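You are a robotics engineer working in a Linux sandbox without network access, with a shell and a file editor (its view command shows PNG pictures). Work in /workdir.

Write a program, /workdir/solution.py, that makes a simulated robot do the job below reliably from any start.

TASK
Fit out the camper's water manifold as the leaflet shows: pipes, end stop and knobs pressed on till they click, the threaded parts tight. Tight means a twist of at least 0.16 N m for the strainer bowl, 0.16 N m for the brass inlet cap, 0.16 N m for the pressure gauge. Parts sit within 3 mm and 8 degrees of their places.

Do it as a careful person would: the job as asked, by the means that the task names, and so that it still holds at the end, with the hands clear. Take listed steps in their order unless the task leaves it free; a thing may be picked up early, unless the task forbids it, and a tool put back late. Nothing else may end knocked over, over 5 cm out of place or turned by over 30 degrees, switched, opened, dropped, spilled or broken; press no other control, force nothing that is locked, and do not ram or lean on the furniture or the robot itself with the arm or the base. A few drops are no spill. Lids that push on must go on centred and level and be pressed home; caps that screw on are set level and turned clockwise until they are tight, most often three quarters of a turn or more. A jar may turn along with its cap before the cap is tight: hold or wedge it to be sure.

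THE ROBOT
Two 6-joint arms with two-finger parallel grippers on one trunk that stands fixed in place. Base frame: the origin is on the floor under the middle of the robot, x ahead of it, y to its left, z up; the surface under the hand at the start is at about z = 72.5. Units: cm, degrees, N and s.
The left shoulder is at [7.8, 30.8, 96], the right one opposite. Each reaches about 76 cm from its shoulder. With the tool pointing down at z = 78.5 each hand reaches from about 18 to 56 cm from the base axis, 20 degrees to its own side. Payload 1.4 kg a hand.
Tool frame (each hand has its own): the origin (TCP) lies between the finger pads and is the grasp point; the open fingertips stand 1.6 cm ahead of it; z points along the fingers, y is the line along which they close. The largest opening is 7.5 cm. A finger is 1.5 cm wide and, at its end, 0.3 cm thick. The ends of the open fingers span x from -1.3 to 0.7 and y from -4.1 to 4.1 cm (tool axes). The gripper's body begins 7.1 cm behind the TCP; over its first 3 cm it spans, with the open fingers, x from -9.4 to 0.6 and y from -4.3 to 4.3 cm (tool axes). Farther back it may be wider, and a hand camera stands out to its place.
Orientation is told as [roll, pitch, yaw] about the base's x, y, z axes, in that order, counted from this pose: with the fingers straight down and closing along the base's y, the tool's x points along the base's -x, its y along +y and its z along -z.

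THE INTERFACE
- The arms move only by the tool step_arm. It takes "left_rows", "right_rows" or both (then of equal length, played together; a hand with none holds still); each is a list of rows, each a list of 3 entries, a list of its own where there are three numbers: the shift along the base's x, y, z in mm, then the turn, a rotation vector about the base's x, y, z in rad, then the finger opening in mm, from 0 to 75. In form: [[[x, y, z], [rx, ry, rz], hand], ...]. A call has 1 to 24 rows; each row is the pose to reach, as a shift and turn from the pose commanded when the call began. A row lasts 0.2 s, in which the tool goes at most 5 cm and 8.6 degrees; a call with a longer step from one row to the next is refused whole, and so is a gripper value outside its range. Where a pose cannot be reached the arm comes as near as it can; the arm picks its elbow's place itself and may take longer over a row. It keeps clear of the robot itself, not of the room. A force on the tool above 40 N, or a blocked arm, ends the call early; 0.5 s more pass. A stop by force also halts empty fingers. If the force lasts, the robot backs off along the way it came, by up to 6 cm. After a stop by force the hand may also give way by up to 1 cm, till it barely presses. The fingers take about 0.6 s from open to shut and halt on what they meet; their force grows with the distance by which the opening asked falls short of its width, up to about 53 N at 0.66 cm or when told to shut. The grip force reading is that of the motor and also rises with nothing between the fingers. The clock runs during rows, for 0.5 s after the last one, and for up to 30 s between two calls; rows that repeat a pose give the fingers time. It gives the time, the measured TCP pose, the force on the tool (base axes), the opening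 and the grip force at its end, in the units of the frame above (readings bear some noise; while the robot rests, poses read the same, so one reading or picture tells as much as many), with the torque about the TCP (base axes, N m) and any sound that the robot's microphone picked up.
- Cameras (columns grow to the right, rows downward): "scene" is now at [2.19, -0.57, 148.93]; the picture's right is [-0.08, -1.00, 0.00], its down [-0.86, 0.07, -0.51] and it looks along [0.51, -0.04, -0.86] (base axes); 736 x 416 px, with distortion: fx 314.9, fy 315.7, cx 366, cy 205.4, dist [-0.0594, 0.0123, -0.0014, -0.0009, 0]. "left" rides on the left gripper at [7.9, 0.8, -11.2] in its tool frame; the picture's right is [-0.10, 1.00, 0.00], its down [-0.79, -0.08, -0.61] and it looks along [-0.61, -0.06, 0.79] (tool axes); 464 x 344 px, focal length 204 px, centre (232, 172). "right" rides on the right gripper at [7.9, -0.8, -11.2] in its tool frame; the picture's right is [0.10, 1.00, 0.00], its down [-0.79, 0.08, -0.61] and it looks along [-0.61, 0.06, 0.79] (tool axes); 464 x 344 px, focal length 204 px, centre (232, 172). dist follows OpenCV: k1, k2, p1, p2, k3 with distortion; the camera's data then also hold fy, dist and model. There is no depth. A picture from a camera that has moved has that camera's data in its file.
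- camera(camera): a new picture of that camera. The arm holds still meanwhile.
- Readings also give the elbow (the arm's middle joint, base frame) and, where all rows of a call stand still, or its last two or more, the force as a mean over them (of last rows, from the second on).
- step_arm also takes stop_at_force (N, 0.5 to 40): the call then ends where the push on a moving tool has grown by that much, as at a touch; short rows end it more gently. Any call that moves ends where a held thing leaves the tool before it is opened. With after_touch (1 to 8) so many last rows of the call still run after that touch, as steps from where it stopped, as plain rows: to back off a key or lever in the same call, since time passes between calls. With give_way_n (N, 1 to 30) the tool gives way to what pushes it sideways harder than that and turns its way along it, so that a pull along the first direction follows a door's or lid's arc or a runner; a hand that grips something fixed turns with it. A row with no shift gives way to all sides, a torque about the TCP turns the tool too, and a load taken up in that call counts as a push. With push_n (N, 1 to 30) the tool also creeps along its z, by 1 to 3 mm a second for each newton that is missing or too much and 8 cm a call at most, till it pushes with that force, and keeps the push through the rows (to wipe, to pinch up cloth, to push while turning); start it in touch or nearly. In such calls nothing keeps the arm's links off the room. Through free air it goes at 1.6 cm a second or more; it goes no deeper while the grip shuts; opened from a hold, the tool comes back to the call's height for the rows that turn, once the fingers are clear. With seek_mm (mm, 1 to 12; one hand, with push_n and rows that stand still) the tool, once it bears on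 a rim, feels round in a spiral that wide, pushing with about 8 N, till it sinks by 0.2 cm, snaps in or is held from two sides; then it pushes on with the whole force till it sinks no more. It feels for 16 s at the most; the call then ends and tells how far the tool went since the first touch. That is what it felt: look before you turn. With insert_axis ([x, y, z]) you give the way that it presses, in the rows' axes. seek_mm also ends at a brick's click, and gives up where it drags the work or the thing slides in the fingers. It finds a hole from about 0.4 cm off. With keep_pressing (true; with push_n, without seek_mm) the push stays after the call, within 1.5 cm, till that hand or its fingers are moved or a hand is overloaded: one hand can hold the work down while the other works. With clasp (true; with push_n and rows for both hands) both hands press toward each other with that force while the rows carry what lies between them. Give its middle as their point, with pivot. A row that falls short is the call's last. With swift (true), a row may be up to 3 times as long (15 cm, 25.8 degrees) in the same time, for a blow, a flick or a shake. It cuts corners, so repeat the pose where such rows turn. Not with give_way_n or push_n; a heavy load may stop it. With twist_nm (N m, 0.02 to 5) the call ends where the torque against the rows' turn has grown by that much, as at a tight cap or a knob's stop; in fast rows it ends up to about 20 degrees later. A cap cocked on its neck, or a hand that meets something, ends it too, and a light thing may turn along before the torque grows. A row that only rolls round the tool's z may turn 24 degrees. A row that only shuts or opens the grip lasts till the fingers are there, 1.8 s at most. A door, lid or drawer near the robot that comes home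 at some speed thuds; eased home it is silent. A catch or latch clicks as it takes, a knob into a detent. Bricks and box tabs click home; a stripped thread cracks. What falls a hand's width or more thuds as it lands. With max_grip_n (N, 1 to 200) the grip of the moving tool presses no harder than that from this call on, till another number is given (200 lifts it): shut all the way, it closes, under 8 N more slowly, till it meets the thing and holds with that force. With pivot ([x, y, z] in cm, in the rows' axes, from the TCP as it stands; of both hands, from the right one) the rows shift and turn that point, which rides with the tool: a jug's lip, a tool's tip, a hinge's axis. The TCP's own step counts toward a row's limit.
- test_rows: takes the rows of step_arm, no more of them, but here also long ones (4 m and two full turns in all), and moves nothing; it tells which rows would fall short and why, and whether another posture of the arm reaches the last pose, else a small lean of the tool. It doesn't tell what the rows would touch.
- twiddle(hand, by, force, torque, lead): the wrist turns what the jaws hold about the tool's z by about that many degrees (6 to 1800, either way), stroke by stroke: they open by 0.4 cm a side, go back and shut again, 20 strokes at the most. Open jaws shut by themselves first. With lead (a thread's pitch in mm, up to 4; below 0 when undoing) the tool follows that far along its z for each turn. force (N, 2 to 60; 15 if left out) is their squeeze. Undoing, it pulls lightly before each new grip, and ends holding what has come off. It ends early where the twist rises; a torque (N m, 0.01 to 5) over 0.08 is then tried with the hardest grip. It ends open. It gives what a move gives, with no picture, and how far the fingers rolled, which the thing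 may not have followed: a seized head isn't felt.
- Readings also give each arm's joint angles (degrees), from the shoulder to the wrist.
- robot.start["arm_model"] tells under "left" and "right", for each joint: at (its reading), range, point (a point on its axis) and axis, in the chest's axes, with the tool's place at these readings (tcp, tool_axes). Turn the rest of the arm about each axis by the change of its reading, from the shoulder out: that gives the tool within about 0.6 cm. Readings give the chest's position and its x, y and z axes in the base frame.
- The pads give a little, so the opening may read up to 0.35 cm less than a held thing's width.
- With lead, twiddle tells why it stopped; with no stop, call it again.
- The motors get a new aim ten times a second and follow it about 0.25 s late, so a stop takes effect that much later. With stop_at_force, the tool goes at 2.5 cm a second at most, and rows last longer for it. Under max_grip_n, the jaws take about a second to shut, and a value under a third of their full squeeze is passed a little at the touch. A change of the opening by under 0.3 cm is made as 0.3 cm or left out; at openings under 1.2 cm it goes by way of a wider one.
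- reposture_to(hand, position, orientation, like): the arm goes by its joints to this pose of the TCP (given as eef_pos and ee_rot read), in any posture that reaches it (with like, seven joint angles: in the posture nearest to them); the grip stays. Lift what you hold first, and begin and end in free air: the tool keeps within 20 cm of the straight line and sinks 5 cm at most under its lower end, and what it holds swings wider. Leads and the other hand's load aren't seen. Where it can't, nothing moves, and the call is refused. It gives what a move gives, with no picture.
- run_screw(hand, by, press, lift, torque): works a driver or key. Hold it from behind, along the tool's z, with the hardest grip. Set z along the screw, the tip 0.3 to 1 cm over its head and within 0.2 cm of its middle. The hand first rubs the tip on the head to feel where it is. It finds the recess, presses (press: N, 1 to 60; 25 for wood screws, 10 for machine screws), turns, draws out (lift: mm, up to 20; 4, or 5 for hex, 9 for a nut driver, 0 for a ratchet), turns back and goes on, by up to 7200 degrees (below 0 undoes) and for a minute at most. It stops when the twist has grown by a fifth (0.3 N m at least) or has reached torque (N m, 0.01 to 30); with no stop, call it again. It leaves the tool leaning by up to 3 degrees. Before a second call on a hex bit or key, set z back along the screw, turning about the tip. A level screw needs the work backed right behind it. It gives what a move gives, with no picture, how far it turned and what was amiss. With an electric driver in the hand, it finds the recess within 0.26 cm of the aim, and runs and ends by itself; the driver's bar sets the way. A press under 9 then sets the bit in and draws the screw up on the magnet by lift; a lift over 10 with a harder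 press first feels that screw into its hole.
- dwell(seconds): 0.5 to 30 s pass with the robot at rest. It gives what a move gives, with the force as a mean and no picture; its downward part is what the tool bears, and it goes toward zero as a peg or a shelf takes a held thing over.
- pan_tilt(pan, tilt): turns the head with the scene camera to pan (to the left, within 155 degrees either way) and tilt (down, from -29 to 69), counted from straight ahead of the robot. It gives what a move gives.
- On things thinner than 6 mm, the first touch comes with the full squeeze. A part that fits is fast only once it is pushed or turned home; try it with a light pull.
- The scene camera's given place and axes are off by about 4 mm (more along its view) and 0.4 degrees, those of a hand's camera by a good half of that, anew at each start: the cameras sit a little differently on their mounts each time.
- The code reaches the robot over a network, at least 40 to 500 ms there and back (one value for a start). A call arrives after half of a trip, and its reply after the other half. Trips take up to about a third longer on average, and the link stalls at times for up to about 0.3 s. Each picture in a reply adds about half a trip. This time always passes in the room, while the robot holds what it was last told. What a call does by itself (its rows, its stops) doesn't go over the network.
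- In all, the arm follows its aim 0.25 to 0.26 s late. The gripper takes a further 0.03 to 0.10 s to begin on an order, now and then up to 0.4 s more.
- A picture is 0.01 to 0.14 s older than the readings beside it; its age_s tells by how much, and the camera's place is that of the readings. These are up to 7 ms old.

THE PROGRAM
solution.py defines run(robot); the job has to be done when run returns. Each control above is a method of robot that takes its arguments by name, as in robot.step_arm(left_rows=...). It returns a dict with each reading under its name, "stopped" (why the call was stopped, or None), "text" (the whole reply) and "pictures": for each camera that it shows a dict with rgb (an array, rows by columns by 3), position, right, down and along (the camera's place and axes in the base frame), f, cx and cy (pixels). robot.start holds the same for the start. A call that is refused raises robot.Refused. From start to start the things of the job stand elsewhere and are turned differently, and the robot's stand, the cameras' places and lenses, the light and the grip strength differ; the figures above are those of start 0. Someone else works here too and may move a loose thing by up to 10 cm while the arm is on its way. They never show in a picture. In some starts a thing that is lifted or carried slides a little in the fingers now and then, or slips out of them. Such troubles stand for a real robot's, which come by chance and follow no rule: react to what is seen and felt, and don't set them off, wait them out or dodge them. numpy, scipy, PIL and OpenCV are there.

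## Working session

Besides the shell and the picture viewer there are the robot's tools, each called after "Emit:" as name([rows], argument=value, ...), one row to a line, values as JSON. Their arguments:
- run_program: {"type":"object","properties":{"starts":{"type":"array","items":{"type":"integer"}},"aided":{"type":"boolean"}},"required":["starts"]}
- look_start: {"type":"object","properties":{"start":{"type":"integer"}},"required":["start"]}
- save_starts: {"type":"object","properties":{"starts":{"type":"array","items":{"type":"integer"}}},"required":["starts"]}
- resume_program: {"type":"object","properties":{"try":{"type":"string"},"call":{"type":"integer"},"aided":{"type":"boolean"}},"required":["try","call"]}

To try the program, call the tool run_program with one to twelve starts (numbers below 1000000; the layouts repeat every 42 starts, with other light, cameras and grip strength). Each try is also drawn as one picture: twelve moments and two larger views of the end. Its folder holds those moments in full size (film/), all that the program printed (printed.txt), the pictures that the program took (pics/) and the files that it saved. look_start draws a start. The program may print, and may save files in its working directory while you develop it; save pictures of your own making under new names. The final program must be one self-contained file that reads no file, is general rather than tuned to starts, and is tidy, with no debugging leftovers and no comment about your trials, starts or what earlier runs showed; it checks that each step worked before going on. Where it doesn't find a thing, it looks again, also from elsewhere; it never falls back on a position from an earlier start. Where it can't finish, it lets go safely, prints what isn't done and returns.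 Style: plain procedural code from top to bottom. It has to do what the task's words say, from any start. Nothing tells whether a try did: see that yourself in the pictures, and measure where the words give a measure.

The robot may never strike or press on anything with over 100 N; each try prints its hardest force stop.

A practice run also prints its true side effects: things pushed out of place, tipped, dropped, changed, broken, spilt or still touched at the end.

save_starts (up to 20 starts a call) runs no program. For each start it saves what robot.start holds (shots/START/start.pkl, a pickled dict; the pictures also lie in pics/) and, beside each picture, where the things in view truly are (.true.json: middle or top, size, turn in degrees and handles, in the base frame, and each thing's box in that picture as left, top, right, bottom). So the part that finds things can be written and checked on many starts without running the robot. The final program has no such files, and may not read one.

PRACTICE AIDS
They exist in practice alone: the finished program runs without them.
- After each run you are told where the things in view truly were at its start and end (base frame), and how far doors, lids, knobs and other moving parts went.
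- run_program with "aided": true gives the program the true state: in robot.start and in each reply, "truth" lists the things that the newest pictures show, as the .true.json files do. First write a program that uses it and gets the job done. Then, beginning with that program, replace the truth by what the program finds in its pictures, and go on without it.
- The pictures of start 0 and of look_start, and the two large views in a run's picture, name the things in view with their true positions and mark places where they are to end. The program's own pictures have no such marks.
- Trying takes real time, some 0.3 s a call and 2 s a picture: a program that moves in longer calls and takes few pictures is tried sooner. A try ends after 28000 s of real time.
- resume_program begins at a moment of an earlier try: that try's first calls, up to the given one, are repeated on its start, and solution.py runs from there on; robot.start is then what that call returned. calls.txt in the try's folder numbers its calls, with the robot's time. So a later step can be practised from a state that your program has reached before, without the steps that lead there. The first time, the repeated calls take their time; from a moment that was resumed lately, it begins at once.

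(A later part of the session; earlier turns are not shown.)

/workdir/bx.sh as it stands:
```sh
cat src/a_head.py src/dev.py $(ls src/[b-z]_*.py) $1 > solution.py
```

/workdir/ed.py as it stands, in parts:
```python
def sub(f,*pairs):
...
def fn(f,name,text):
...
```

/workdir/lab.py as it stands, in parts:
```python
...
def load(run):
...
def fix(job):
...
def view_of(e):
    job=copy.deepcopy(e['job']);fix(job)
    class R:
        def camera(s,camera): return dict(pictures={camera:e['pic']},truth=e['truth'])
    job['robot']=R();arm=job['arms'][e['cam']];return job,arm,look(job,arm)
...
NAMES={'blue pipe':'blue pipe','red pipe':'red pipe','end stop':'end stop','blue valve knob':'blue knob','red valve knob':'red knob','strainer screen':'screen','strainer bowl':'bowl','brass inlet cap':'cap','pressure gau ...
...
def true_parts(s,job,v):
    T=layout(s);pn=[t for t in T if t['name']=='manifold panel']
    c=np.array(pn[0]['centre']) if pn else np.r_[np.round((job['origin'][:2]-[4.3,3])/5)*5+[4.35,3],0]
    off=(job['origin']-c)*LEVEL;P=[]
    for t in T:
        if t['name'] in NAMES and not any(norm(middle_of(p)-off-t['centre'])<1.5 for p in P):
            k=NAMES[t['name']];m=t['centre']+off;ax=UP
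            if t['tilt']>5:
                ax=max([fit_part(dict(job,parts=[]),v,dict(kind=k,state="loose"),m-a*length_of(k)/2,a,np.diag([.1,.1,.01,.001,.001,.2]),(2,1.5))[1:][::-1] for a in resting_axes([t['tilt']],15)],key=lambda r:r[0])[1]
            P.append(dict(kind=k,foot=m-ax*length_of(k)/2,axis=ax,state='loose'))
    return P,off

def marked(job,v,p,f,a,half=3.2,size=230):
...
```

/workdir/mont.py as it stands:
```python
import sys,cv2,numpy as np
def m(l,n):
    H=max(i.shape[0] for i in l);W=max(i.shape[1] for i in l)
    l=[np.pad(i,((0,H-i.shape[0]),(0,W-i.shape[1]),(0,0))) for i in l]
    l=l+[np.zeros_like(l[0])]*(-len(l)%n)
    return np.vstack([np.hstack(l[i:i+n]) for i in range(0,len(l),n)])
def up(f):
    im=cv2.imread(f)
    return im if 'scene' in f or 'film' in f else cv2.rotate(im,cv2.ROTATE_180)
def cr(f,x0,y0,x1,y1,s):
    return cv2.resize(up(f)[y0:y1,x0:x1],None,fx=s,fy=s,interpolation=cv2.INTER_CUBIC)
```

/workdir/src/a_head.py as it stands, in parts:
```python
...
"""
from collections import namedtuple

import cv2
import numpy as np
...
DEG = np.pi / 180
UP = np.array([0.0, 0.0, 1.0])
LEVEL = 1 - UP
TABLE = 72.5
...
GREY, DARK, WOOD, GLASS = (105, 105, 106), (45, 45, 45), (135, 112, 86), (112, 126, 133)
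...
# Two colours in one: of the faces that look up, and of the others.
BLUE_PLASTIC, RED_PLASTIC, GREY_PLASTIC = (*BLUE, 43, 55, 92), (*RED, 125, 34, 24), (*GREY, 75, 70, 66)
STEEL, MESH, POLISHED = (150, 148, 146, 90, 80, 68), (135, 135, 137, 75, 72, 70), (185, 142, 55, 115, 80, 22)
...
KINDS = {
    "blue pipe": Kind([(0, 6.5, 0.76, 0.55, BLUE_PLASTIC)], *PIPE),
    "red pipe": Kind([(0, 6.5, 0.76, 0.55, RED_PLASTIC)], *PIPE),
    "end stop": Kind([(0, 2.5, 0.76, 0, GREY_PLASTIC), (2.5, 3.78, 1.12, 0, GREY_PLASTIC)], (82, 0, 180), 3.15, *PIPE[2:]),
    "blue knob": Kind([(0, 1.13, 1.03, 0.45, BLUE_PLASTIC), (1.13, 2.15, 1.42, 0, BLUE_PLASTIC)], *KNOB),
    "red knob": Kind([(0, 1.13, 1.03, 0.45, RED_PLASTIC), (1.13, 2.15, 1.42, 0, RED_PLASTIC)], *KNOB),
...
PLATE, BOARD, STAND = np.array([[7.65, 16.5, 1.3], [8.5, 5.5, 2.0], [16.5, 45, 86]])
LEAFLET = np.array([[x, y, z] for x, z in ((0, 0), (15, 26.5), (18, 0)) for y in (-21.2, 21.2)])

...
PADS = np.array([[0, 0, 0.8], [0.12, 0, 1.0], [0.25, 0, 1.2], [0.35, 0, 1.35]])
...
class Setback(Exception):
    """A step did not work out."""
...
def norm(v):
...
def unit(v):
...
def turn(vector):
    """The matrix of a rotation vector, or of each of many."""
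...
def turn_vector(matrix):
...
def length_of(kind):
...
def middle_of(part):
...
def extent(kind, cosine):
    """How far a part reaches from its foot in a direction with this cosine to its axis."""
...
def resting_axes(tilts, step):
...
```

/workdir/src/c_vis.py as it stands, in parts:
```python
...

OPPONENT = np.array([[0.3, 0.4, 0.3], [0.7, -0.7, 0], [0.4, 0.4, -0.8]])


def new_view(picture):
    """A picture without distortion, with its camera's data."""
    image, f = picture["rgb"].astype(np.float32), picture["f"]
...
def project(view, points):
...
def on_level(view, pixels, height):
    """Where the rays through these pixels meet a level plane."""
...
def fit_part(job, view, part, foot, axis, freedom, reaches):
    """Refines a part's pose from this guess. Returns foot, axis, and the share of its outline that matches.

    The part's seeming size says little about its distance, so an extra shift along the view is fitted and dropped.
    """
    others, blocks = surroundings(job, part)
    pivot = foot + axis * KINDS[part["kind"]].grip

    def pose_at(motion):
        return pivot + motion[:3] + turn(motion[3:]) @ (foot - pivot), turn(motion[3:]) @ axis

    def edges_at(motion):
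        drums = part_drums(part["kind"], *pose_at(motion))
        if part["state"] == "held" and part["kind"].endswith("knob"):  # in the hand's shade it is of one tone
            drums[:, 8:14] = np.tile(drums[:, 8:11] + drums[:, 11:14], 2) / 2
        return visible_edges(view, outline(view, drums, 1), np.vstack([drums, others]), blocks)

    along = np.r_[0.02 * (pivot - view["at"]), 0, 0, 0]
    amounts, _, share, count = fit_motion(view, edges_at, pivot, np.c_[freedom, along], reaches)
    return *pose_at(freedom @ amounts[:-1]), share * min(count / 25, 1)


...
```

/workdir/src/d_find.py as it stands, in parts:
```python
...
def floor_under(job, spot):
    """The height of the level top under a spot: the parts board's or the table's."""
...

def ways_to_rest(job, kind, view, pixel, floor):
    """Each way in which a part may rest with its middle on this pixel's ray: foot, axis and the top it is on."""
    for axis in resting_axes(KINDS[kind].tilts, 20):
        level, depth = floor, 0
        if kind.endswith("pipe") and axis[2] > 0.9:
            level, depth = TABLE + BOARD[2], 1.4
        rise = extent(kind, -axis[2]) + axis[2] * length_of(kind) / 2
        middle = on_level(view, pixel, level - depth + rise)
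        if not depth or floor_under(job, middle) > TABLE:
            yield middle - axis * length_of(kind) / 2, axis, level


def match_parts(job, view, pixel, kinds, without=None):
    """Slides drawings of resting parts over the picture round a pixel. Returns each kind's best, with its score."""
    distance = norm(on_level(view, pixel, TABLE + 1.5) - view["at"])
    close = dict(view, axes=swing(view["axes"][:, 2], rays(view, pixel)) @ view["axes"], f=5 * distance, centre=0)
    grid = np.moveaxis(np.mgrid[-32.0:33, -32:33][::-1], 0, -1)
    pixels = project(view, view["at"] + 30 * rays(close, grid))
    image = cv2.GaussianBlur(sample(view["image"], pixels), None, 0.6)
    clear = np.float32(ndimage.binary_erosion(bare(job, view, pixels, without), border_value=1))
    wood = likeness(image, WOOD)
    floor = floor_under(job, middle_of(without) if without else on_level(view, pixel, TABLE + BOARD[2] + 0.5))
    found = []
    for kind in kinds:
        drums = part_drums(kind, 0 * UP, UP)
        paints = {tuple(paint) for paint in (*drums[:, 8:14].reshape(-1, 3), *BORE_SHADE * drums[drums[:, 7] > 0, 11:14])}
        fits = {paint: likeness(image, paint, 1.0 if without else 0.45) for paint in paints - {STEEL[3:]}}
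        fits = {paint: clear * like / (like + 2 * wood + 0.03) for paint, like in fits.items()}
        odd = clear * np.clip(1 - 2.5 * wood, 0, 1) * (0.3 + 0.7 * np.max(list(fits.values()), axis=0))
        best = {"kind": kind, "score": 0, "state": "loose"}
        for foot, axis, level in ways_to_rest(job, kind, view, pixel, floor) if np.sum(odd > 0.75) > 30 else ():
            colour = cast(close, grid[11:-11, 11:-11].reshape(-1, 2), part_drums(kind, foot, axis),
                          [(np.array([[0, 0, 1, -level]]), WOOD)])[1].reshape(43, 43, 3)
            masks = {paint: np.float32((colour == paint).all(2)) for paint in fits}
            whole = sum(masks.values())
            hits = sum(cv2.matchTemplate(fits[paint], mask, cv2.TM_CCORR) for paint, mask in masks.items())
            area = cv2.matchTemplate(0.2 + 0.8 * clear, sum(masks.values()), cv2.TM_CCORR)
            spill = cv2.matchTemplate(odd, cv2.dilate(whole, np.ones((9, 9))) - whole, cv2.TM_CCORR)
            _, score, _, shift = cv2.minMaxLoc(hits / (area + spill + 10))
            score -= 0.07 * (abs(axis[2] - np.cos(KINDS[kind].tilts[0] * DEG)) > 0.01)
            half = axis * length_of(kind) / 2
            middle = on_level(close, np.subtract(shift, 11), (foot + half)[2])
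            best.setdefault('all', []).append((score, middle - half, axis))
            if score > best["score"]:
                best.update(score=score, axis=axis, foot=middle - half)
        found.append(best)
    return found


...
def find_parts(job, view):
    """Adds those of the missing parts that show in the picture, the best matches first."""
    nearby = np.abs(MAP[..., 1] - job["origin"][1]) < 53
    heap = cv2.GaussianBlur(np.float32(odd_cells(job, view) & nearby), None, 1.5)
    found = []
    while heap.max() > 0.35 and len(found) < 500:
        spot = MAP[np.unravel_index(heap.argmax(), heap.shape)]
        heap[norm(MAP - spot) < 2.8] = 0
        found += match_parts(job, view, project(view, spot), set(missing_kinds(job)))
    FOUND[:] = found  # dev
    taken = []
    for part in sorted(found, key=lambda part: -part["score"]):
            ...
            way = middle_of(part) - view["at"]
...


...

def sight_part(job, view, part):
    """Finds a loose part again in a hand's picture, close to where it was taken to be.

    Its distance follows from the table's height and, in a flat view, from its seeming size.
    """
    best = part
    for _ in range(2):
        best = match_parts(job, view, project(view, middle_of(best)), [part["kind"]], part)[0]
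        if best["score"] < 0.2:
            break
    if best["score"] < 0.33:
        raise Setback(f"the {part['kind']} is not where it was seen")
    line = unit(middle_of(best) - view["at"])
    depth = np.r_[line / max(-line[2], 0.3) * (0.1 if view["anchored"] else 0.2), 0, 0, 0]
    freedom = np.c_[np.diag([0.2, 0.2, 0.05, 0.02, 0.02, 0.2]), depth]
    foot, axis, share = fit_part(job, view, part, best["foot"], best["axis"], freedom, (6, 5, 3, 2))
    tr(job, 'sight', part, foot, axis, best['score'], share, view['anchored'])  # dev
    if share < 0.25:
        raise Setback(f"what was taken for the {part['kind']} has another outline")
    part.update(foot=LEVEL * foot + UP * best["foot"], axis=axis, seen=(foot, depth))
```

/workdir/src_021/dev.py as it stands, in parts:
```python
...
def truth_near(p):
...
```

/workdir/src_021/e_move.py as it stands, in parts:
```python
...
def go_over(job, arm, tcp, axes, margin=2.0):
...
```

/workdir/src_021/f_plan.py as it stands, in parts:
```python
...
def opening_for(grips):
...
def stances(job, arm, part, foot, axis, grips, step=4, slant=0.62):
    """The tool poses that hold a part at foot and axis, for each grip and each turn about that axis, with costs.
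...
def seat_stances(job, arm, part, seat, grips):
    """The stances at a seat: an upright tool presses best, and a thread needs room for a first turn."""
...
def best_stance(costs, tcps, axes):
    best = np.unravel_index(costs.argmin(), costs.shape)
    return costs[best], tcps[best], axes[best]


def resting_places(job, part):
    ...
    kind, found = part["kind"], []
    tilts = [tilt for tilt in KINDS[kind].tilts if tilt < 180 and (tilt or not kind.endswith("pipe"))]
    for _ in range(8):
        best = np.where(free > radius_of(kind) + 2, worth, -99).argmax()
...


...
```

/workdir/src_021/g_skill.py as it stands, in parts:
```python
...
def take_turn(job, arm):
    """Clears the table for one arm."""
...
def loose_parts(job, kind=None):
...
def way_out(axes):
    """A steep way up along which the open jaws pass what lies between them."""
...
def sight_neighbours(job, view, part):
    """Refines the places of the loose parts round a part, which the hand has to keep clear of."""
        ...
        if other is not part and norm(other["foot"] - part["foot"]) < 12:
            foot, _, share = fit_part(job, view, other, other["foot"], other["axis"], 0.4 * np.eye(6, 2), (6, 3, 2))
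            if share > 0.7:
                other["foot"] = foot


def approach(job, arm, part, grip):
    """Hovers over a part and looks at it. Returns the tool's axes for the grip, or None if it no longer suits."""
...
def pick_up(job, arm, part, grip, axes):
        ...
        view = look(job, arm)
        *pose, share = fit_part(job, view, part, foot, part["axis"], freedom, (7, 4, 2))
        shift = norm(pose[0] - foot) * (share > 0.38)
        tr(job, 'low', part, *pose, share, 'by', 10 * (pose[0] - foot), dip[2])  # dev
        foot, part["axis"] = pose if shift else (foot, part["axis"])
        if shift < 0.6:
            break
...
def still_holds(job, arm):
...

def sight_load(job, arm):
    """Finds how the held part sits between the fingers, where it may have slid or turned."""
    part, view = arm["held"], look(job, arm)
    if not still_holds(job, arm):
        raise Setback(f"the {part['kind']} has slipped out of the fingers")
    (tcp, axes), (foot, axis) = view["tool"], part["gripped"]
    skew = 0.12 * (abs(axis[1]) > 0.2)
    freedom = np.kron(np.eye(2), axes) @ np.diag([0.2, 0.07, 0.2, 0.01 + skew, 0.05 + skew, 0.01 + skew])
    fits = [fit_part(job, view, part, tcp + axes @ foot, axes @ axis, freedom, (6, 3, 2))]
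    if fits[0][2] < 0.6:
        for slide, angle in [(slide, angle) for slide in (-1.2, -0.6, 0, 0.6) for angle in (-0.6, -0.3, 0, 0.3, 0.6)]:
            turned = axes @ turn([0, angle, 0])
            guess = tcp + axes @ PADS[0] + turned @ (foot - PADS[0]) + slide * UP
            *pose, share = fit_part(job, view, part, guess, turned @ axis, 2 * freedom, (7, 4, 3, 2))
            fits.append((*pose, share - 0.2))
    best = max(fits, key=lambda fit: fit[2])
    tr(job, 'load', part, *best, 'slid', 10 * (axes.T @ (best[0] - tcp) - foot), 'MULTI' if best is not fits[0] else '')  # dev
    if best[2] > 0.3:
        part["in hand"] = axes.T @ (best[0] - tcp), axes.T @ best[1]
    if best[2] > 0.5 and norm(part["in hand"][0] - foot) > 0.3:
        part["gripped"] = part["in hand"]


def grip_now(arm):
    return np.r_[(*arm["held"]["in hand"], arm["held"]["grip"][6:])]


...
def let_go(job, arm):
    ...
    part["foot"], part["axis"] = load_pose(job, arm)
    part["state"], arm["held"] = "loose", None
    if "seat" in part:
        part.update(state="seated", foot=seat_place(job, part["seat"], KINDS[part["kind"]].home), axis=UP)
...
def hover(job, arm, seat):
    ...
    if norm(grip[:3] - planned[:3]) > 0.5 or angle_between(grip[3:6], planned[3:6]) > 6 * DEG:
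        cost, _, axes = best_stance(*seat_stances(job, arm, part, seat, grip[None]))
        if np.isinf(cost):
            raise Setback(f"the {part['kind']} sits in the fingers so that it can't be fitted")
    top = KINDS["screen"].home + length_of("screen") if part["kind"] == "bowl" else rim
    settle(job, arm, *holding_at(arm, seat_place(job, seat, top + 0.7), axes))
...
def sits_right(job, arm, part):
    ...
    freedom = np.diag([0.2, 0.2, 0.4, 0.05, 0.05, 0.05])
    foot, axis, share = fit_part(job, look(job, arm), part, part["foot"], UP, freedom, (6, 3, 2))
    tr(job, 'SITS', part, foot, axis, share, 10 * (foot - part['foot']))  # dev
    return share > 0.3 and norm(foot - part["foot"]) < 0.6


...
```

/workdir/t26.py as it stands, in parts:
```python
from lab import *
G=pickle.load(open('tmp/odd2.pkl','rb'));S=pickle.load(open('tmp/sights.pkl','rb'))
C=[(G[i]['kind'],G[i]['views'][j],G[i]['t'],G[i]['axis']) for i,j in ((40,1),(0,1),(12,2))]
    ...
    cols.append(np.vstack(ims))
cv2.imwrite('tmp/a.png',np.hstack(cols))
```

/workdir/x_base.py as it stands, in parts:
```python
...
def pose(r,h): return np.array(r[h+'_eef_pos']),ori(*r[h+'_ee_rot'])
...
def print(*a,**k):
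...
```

```bash
cd /workdir && export OMP_NUM_THREADS=1; python - <<'E'
from ed import *
sub('src/c_vis.py','''OPPONENT = np.array([[0.3, 0.4, 0.3], [0.7, -0.7, 0], [0.4, 0.4, -0.8]])
''','''OPPONENT = np.array([[0.3, 0.4, 0.3], [0.7, -0.7, 0], [0.4, 0.4, -0.8]])

# A part's pose, the share of its outline that matches, and by what length that outweighs the rest.
Fit = namedtuple("Fit", "foot axis share worth")
''','''    """Refines a part's pose from this guess. Returns foot, axis, and the share of its outline that matches.
''','''    """Refines a part's pose from this guess.
''','''    return *pose_at(freedom @ amounts[:-1]), share * min(count / 25, 1)
''','''    worth = count * (1 - 0.45 / share) * norm(pivot - view["at"]) / view["f"] if count else -9
    return Fit(*pose_at(freedom @ amounts[:-1]), share * min(count / 25, 1), worth)
''')
fn('src/d_find.py','ways_to_rest','''
def ways_to_rest(job, kind, view, pixel, floor):
    """Each way in which a part may rest with its middle on this pixel's ray: foot, axis and the top it is on."""
    for axis in resting_axes(KINDS[kind].tilts, 20):
        half, board = axis * length_of(kind) / 2, TABLE + BOARD[2]
        in_hole = on_level(view, pixel, board - HOLE + half[2]) - half
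        if kind.endswith("pipe") and axis[2] > 0.9 and floor_under(job, in_hole) == board:
            yield in_hole, axis, board
        else:
            yield on_level(view, pixel, floor + extent(kind, -axis[2]) + half[2]) - half, axis, floor
''')
sub('src/a_head.py','''LEAFLET = ''','''HOLE = 1.4  # how deep the pipes stand in the parts board
LEAFLET = ''')
sub('src/d_find.py','''round a pixel. Returns each kind's best, with its score."""''','''round a pixel. Returns each one where it scores best."""''',
'''        best = {"kind": kind, "score": 0, "state": "loose"}
''','','''            score -= 0.07 * (abs(axis[2] - np.cos(KINDS[kind].tilts[0] * DEG)) > 0.01)
            half = axis * length_of(kind) / 2
            middle = on_level(close, np.subtract(shift, 11), (foot + half)[2])
            best.setdefault('all', []).append((score, middle - half, axis))
            if score > best["score"]:
                best.update(score=score, axis=axis, foot=middle - half)
        found.append(best)
    return found
''','''            score -= (0.02 if without else 0.07) * (abs(axis[2] - np.cos(KINDS[kind].tilts[0] * DEG)) > 0.01)
            half = axis * length_of(kind) / 2
            foot = on_level(close, np.subtract(shift, 11), (foot + half)[2]) - half
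            found.append({"kind": kind, "state": "loose", "foot": foot, "axis": axis, "score": score, "votes": []})
    return sorted(found, key=lambda part: -part["score"])
''','''    while heap.max() > 0.35 and len(found) < 500:''','''    while heap.max() > 0.35 and len(found) < 9000:''')
fn('src/d_find.py','sight_part','''
def sight_part(job, view, part):
    """Finds a loose part again in a hand's picture. Returns whether the looks so far leave no doubt how it rests.

    Its distance follows from the table's height and, in a flat view, from its seeming size.
    """
    ways = [part]
    for least in (0.2, 0.33):
        ways = match_parts(job, view, project(view, middle_of(ways[0])), [part["kind"]], part)
        if not ways or ways[0]["score"] < least:
            raise Setback(f"the {part['kind']} is not where it was seen")
    line = unit(middle_of(ways[0]) - view["at"])
    depth = np.r_[line / max(-line[2], 0.3) * (0.1 if view["anchored"] else 0.2), 0, 0, 0]
    freedom = np.c_[np.diag([0.2, 0.2, 0.05, 0.02, 0.02, 0.2]), depth]
    ways = {tuple(way["axis"]): way for way in ways if way["score"] > ways[0]["score"] - 0.25}
    fits = {axis: fit_part(job, view, part, way["foot"], way["axis"], freedom, (6, 5, 3, 2))
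            for axis, way in ways.items()}
    part["votes"].append({axis: ways[axis]["score"] + 0.03 * fit.worth for axis, fit in fits.items()})
    tally = {axis: sum(votes.get(axis, min(votes.values()) - 0.1) for votes in part["votes"][-4:]) for axis in fits}
    best = max(tally, key=tally.get)
    foot, axis, share, _ = fits[best]
    agreement = abs if len(KINDS[part["kind"]].shape) == 1 else float
    rivals = [votes for other, votes in tally.items() if agreement(axis @ other) < 0.8]
    tr(job, 'sight', part, foot, axis, ways[best]['score'], share, view['anchored'], 'margin', tally[best] - max(rivals, default=-9))  # dev
    if share < 0.25:
        raise Setback(f"what was taken for the {part['kind']} has another outline")
    part.update(foot=LEVEL * foot + UP * ways[best]["foot"], axis=axis, seen=(foot, depth))
    return all(votes < tally[best] - 0.14 for votes in rivals)
''')
sub('src/f_plan.py','''    best = np.unravel_index(costs.argmin(), costs.shape)
    return''','''    best = np.unravel_index(costs.argmin(), costs.shape)
    if np.isinf(costs[best]):
        raise Setback("the hand has no room or no reach with this grip")
    return''','''    tilts = [tilt for tilt in KINDS[kind].tilts if tilt < 180 and (tilt or not kind.endswith("pipe"))]
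''','''    tilts = [tilt for tilt in KINDS[kind].tilts if tilt < 180]
''')
sub('src/g_skill.py','''            foot, _, share = fit_part(job, view, other, other["foot"], other["axis"], 0.4 * np.eye(6, 2), (6, 3, 2))
            if share > 0.7:
                other["foot"] = foot
''','''            fit = fit_part(job, view, other, other["foot"], other["axis"], 0.4 * np.eye(6, 2), (6, 3, 2))
            if fit.share > 0.7:
                other["foot"] = fit.foot
''','''        *pose, share = fit_part(job, view, part, foot, part["axis"], freedom, (7, 4, 2))
        shift = norm(pose[0] - foot) * (share > 0.38)
        tr(job, 'low', part, *pose, share, 'by', 10 * (pose[0] - foot), dip[2])  # dev
        foot, part["axis"] = pose if shift else (foot, part["axis"])
''','''        fit = fit_part(job, view, part, foot, part["axis"], freedom, (7, 4, 2))
        shift = norm(fit.foot - foot) * (fit.share > 0.38)
        tr(job, 'low', part, *fit[:3], 'by', 10 * (fit.foot - foot), dip[2])  # dev
        foot, part["axis"] = fit[:2] if shift else (foot, part["axis"])
''','''    foot, axis, share = fit_part(job, look(job, arm), part, part["foot"], UP, freedom, (6, 3, 2))
    tr(job, 'SITS', part, foot, axis, share, 10 * (foot - part['foot']))  # dev
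    return share > 0.3 and norm(foot - part["foot"]) < 0.6
''','''    fit = fit_part(job, look(job, arm), part, part["foot"], UP, freedom, (6, 3, 2))
    tr(job, 'SITS', part, *fit[:3], 10 * (fit.foot - part['foot']))  # dev
    return fit.share > 0.3 and norm(fit.foot - part["foot"]) < 0.6
''','''        cost, _, axes = best_stance(*seat_stances(job, arm, part, seat, grip[None]))
        if np.isinf(cost):
            raise Setback(f"the {part['kind']} sits in the fingers so that it can't be fitted")
''','''        axes = best_stance(*seat_stances(job, arm, part, seat, grip[None]))[2]
''','''    part["state"], arm["held"] = "loose", None
''','''    part["state"], part["votes"], arm["held"] = "loose", [], None
''')
fn('src/g_skill.py','approach','''
def look_from_aside(job, arm, part, axes):
    """Looks at a part once more with the wrist rolled by a quarter turn, which swings the camera round it."""
    rolled = axes @ turn(UP * np.copysign(np.pi / 2, arm["aim"][5]))
    go_over(job, arm, middle_of(part) - 4.5 * axes[:, 2], rolled)
    with suppress(Setback):
        sight_part(job, look(job, arm), part)


def approach(job, arm, part, grip):
    """Hovers over a part and looks at it. Returns the tool's axes for the grip, or None if it no longer suits."""
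    take_turn(job, arm)
    arm["opening"] = float(opening_for(grip))
    planned, tcp, axes = best_stance(*stances(job, arm, part, part["foot"], part["axis"], grip[None]))
    for _ in range(4):
        job["trying"] = [(tcp, axes)]
        go_over(job, arm, tcp + 4 * way_out(axes), axes)
        view = look(job, arm)
        doubtful = not sight_part(job, view, part) and len(part["votes"]) == 1
        sight_neighbours(job, view, part)
        if doubtful:
            look_from_aside(job, arm, part, axes)
        choices = stances(job, arm, part, part["foot"], part["axis"], grip[None])
        if choices[0].min() > planned + 1.5:
            break
        _, new_tcp, new_axes = best_stance(*choices)
        if not doubtful and norm(new_tcp - tcp) < 1.2 and norm(turn_vector(new_axes @ axes.T)) < 15 * DEG:
            return new_axes
        tcp, axes = new_tcp, new_axes
    return None
''')
fn('src/g_skill.py','sight_load','''
def sight_load(job, arm):
    """Finds how the held part sits between the fingers, where it may have slid down or turned."""
    part, view = arm["held"], look(job, arm)
    if not still_holds(job, arm):
        raise Setback(f"the {part['kind']} has slipped out of the fingers")
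    (tcp, axes), (foot, axis) = view["tool"], part["gripped"]
    skew = 0.12 * (abs(axis[1]) > 0.2)
    freedom = np.kron(np.eye(2), axes) @ np.diag([0.2, 0.07, 0.2, 0.01 + skew, 0.05 + skew, 0.01 + skew])
    best = unmoved = fit_part(job, view, part, tcp + axes @ foot, axes @ axis, freedom, (6, 3, 2))
    to_beat = best.share + 0.06
    for angle in (0, -0.3, 0.3, -0.6, 0.6):
        for slide in (0, -0.5, -1, -1.5, 0.5) if not angle or best.share < 0.6 else ():
            turned = axes @ turn([0, angle, 0])
            guess = tcp + axes @ PADS[0] + turned @ (foot - PADS[0])
            fit = fit_part(job, view, part, guess + slide * UP, turned @ axis,
                           np.c_[freedom * (2 if angle else 1), 0.6 * np.eye(6)[2]], (6, 4, 3, 2))
            merit = fit.share - 0.14 * bool(angle)
            if merit > to_beat and (angle or abs(fit.foot - guess)[2] > 0.35):
                best, to_beat = fit, merit
    tr(job, 'load', part, *best[:3], 'slid', 10 * (axes.T @ (best[0] - tcp) - foot), 'MULTI' if best is not unmoved else '')  # dev
    if best.share > 0.3:
        part["in hand"] = axes.T @ (best.foot - tcp), axes.T @ best.axis
    if best.share > 0.5 and best is not unmoved:
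        part["gripped"] = part["in hand"]
''')
sub('src/a_head.py','from collections import namedtuple\n','from collections import namedtuple\nfrom contextlib import suppress\n')
E
cat > t20.py <<'E'
import os,sys
if os.environ.get('OLD'): exec(open('lab.py').read().replace('/src/','/src_021/').replace(';fix(job)',''))
else: exec(open('lab.py').read())
from multiprocessing import Pool
D=pickle.load(open('tmp/loads.pkl','rb'));SL=eval(sys.argv[1]);D=[e for e in D if len(sys.argv)<3 or any(a in e['job']['arms'][e['cam']]['held']['kind'] for a in sys.argv[2:])]
OUT=[]
def tr(job,tag,part,foot,axis,share,*m): OUT[:]=foot,axis,share,m[-1]
look0=look
def one(i):
    global look
    look=look0
    e=D[i];job,arm,view=view_of(e);part=arm['held'];look=lambda j,a:view
    (tcp,axes),(foot,axis)=view['tool'],part['gripped']
    pn=[t for t in e['truth'] if t['name']=='manifold panel']
    if not pn or (axes@axis)[2]<.9: return
    off=(job['origin']-pn[0]['centre'])*LEVEL;R=[]
    t=truth_near(tcp+axes@(foot+axis*length_of(part['kind'])/2))
    for slide in SL:
        part['gripped']=foot+axes.T@UP*slide,axis;sight_load(job,arm);f,a,s,m=OUT
        R.append([*(10*(f+a*length_of(part['kind'])/2-t['centre']-off)@turn(UP*np.arctan2(*(tcp-view['at'])[1::-1]))),np.arccos(a[2])/DEG-t['tilt'],s,bool(m)])
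    return e['run'],e['n'],part['kind'].split()[-1],np.array(R)
with Pool(2) as p: O=[o for o in p.map(one,range(len(D))) if o]
for k in sorted({o[2] for o in O}):
    for j,s in enumerate(SL):
        A=np.array([o[3][j] for o in O if o[2]==k])
        print(k,s,len(A),'mean',A[:,:5].mean(0),'sd',A[:,:4].std(0),'bad',np.sum(norm(A[:,:2])>3),np.sum(abs(A[:,2])>3),'multi',int(A[:,5].sum()))
if os.environ.get('V'): print([(o[0][2:].replace('start',''),o[1],o[3][0][:3].round().tolist()) for o in O if norm(o[3][0][:3])>3.5])
E
OLD=1 python t20.py "(0,)"; time python t20.py "(0,0.7)"
```

```text
bowl 0 46 mean [-0.35  0.3   0.13 -0.56  0.78] sd [0.52 0.35 0.55 1.63] bad 0 0 multi 0
cap 0 12 mean [-0.35 -0.24  0.42 -0.26  0.64] sd [0.78 0.5  0.5  1.15] bad 0 0 multi 0
gauge 0 12 mean [ 0.18 -0.78  0.03  0.06  0.54] sd [1.45 0.81 0.66 0.69] bad 1 0 multi 0
knob 0 120 mean [-0.5   0.5  -0.   -0.09  0.72] sd [0.86 0.54 0.72 0.79] bad 1 0 multi 0
pipe 0 125 mean [ 0.57 -0.03 -0.13 -0.54  0.85] sd [1.15 0.38 1.22 1.82] bad 3 5 multi 1
screen 0 36 mean [ 1.04  0.36  0.22 -0.38  0.73] sd [1.8  0.47 0.95 2.09] bad 7 0 multi 0
stop 0 32 mean [ 0.5   0.47 -2.04 -0.51  0.89] sd [0.93 0.59 1.88 0.83] bad 1 12 multi 0
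bowl 0 46 mean [-0.35  0.3   0.13 -0.56  0.78] sd [0.52 0.35 0.55 1.64] bad 0 0 multi 0
bowl 0.7 46 mean [-0.63  0.31  0.38 -0.45  0.79] sd [1.06 0.35 1.13 1.63] bad 3 2 multi 39
cap 0 12 mean [-0.37 -0.25  0.35 -0.46  0.65] sd [0.75 0.5  0.48 0.98] bad 0 0 multi 0
cap 0.7 12 mean [-1.46 -0.29  1.8  -0.57  0.65] sd [1.13 0.48 1.6  0.99] bad 1 4 multi 6
gauge 0 12 mean [ 0.   -0.68 -0.02  0.95  0.57] sd [1.2  0.67 0.73 1.58] bad 1 0 multi 0
gauge 0.7 12 mean [-0.12 -0.61  0.03  0.43  0.6 ] sd [1.   0.75 0.69 1.35] bad 0 0 multi 11
knob 0 120 mean [-0.49  0.5  -0.02 -0.08  0.71] sd [0.85 0.54 0.71 0.8 ] bad 0 0 multi 0
knob 0.7 120 mean [-0.84  0.5   0.27 -0.01  0.72] sd [1.24 0.55 1.24 0.79] bad 8 4 multi 103
pipe 0 125 mean [ 0.61 -0.03 -0.18  0.01  0.76] sd [0.99 0.38 0.74 1.38] bad 2 1 multi 5
pipe 0.7 125 mean [ 0.74 -0.04 -0.25  0.22  0.78] sd [1.11 0.38 1.55 2.24] bad 5 4 multi 124
screen 0 36 mean [ 1.03  0.34  0.28 -0.44  0.76] sd [1.78 0.47 0.77 2.11] bad 7 0 multi 0
screen 0.7 36 mean [ 0.43  0.34  1.12 -0.38  0.76] sd [2.12 0.45 1.77 2.2 ] bad 6 6 multi 28
stop 0 32 mean [ 0.16  0.51 -2.23  0.7   0.92] sd [0.71 0.57 2.42 2.47] bad 0 15 multi 3
stop 0.7 32 mean [ 0.12  0.44 -0.6   0.62  0.92] sd [0.91 0.5  3.56 2.39] bad 1 11 multi 21
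real	1m32.765s
user	2m54.696s
sys	0m0.572s
```

```bash
cd /workdir && export OMP_NUM_THREADS=1; cat > t27.py <<'E'
from lab import *
D=pickle.load(open('tmp/loads.pkl','rb'));ims=[];seen=set()
for e in D[::-1]:
    p=e['job']['arms'][e['cam']]['held']
    if sys.argv[1] not in p['kind'] or e['run'] in seen: continue
    seen.add(e['run']);job,arm,v=view_of(e);sight_load(job,arm);p=arm['held'];tcp,ax=v['tool'];f,a=p['in hand']
    ims.append(marked(job,v,p,tcp+ax@f,ax@a,3.4,260));t=truth_near(tcp)
    cv2.putText(ims[-1],f"{e['run']}:{e['n']} {10*((tcp+ax@(f+a*length_of(p['kind'])/2))[2]-t['centre'][2]):.1f}",(3,14),0,.45,(0,255,255))
cv2.imwrite('tmp/a.png',np.vstack([np.hstack(ims[:5]),np.hstack(ims[5:10])]))
E
python t27.py stop
```

```text
(no output)
```

View /workdir/tmp/a.png

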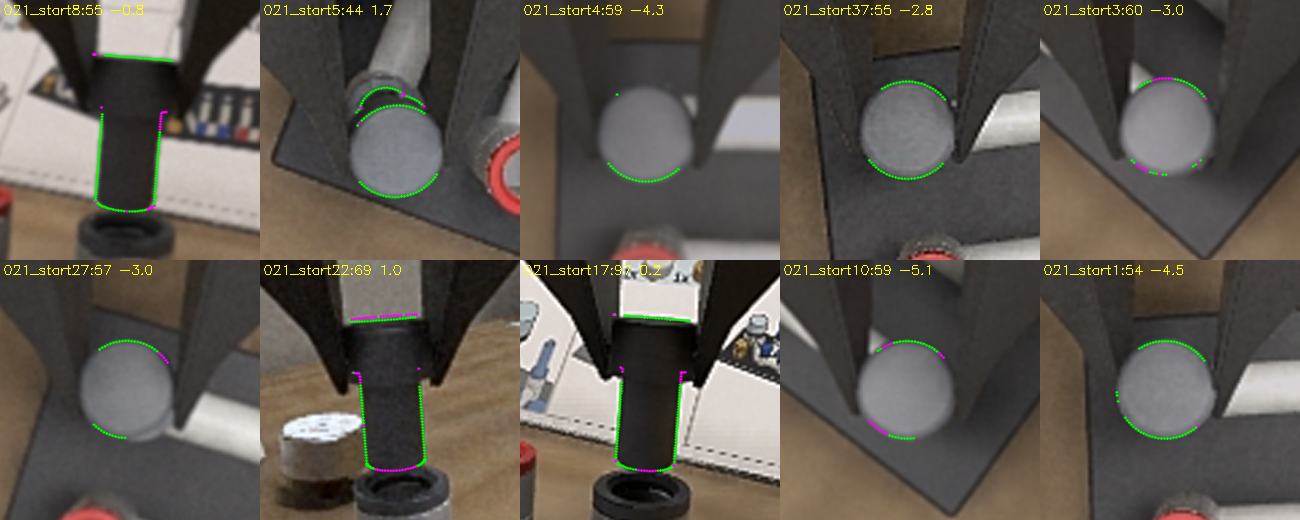

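```bash
cd /workdir && export OMP_NUM_THREADS=1; python - <<'E'
from ed import *
sub('src/a_head.py','(*GREY, 75, 70, 66)','(*GREY, 62, 58, 55)')
sub('src/c_vis.py','''part["kind"].endswith("knob"):  # in the hand's shade it is of one tone''','''KINDS[part["kind"]].joint == "click":  # shaded plastic is of one tone''')
sub('src/g_skill.py','abs(fit.foot - guess)[2] > 0.35','norm(np.cross(fit.foot - guess, unit(tcp - view["at"]))) > 0.25')
E
python t20.py "(0,0.7)" pipe stop; cat > t28.py <<'E'
import os,sys
if os.environ.get('OLD'): exec(open('lab.py').read().replace('/src/','/src_021/').replace(';fix(job)',''))
else: exec(open('lab.py').read())
from multiprocessing import Pool
D=pickle.load(open('tmp/sights.pkl','rb'));OUT=[]
def tr(job,tag,part,foot,axis,score,share,*m): OUT[:]=foot,axis,score,share
def one(i):
    e=D[i];job,arm,view=view_of(e);k=e['kind'];tcp=view['tool'][0]
    p=min(loose_parts(job,k),key=lambda p:norm((middle_of(p)-tcp)*LEVEL));p['votes']=[]
    t=min([t for t in e['truth'] if NAMES.get(t['name'])==k],key=lambda t:norm(middle_of(p)-t['centre']))
    pn=[t for t in e['truth'] if t['name']=='manifold panel'];t0=time.time()
    try: sure=sight_part(job,view,p)
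    except Setback as s: return e['run'],e['n'],str(s)
    f,a,sc,sh=OUT;off=(job['origin']-pn[0]['centre'])*LEVEL if pn and view['anchored'] else np.nan
    return e['run'],e['n'],k.split()[-1],[*(10*(f+a*length_of(k)/2-t['centre']-off)@turn(UP*np.arctan2(*(tcp-view['at'])[1::-1]))),np.arccos(a[2])/DEG-t['tilt'],sc,sh,bool(sure),time.time()-t0]
with Pool(2) as p: O=p.map(one,range(len(D)))
print([o for o in O if len(o)==3])
for k in sorted({o[2] for o in O if len(o)>3}):
    A=np.array([o[3] for o in O if o[2]==k]);print(k,len(A),'mean',np.nanmean(A,0),'sd',np.nanstd(A[:,:3],0),'min',A[:,4:6].min(0),[(o[0][2:].replace('start',''),o[1],round(o[3][3]),o[3][6]) for o in O if o[2]==k and abs(o[3][3])>15][:6])
E
OLD=1 python t28.py 2>&1 | grep -v Warn; python t28.py 2>&1| grep -v Warn; cat t7.py
```

```text
pipe 0 125 mean [ 0.45 -0.04 -0.21 -0.37  0.85] sd [0.95 0.38 0.74 1.04] bad 2 1 multi 5
pipe 0.7 125 mean [ 0.43 -0.05 -0.23 -0.4   0.86] sd [1.01 0.38 0.73 1.28] bad 2 1 multi 124
stop 0 32 mean [ 0.44  0.46 -2.08 -0.21  0.83] sd [0.8  0.56 1.76 1.3 ] bad 0 11 multi 1
stop 0.7 32 mean [0.58 0.16 1.   0.99 0.81] sd [1.46 1.1  3.   4.32] bad 2 9 multi 13
[('021_start17', 28, 'what was taken for the end stop has another outline')]
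bowl 15 mean [-0.69 -0.63 -0.35  1.89  0.82  0.85  0.    0.19] sd [0.7  0.77 0.09] min [0.79 0.74] []
cap 21 mean [ 0.73  0.33  0.46 34.89  0.75  0.73  0.    0.18] sd [0.81 0.91 0.17] min [0.66 0.41] [('1_17', 660, 180, False), ('1_17', 672, 179, False), ('1_17', 684, 179, False), ('1_17', 696, 179, False)]
gauge 14 mean [ 0.49 -1.09  0.41  0.54  0.72  0.41  0.    0.33] sd [0.58 0.69 0.18] min [0.48 0.25] []
knob 36 mean [ 0.27  0.76 -0.1   0.34  0.75  0.95  0.    0.26] sd [1.39 0.69 0.09] min [0.62 0.89] []
pipe 37 mean [0.8  0.21 0.48 0.4  0.67 0.91 0.   0.16] sd [1.27 0.81 0.3 ] min [0.54 0.83] []
screen 19 mean [ 1.47 -0.2  -0.61  1.22  0.74  0.67  0.    0.16] sd [1.09 0.78 0.38] min [0.57 0.56] []
stop 36 mean [ 1.36  0.24 -0.14  0.81  0.62  0.67  0.    0.15] sd [1.19 0.76 0.38] min [0.41 0.26] []
[('021_start10', 24, 'what was taken for the end stop has another outline')]
bowl 15 mean [-0.69 -0.63 -0.35  1.89  0.84  0.85  1.    1.01] sd [0.7  0.77 0.09] min [0.81 0.74] []
cap 21 mean [0.48 0.68 0.57 0.71 0.79 0.77 0.67 0.81] sd [0.85 0.73 0.11] min [0.73 0.54] []
gauge 14 mean [ 0.31 -1.03  0.18  7.63  0.78  0.55  0.43  0.75] sd [0.82 0.7  0.1 ] min [0.65 0.32] [('1_10', 512, 46, False), ('1_17', 531, 45, False)]
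knob 36 mean [ 0.25  0.75 -0.1   0.63  0.76  0.94  0.92  1.23] sd [1.41 0.66 0.11] min [0.67 0.73] []
pipe 37 mean [1.01 0.21 0.6  0.53 0.68 0.75 1.   0.24] sd [1.27 0.81 0.28] min [0.59 0.61] []
screen 19 mean [ 2.15  0.02 -0.52  1.02  0.75  0.78  1.    0.32] sd [2.27 0.81 0.57] min [0.56 0.64] []
stop 36 mean [ 0.35  0.32 -0.09  0.44  0.72  0.66  0.86  0.45] sd [1.12 0.84 0.48] min [0.57 0.4 ] []
from lab import *
ims=[];E=[];J={}
for s in (3,37,24,4,18,11,33,36,8,14):
    L=load(f'014_start{s}');e=[e for e in L.values() if e['cam']=='scene'][int(sys.argv[1])];T=layout(s);t0=time.time()
    job,v=first_survey(e['pic']);J[s]=job,v;out=[];D=[]
    for p in job['parts']:
        t=min([t for t in T if NAMES.get(t['name'])==p['kind']],key=lambda t:norm(middle_of(p)-t['centre']));d=middle_of(p)-t['centre'];D.append(d)
        rival=max([f['score'] for f in FOUND if f['score']>0 and f['kind']!=p['kind'] and norm(middle_of(f)-middle_of(p))<2.5]+[0])
        tl=np.arccos(p['axis'][2])/DEG
        if p["score"]<.55 or p["score"]-rival<.15 or abs(tl-t["tilt"])>10 or norm(d)>3: out.append(f"{p['kind'].split()[-1][:3]} {p['score']*100:.0f}/{rival*100:.0f}"+(f" TILT {tl:.0f}/{t['tilt']}" if abs(tl-t['tilt'])>10 else '')+(' WRONG' if norm(d)>3 else ''))
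    D=np.array(D);print(s,f'{time.time()-t0:.1f}s',missing_kinds(job),'board' in job,np.median(D,0)[:2],'dev',np.abs(D-np.median(D,0)).max(0)[:2],*out)
pickle.dump(J,open('tmp/J.pkl','wb'))
```

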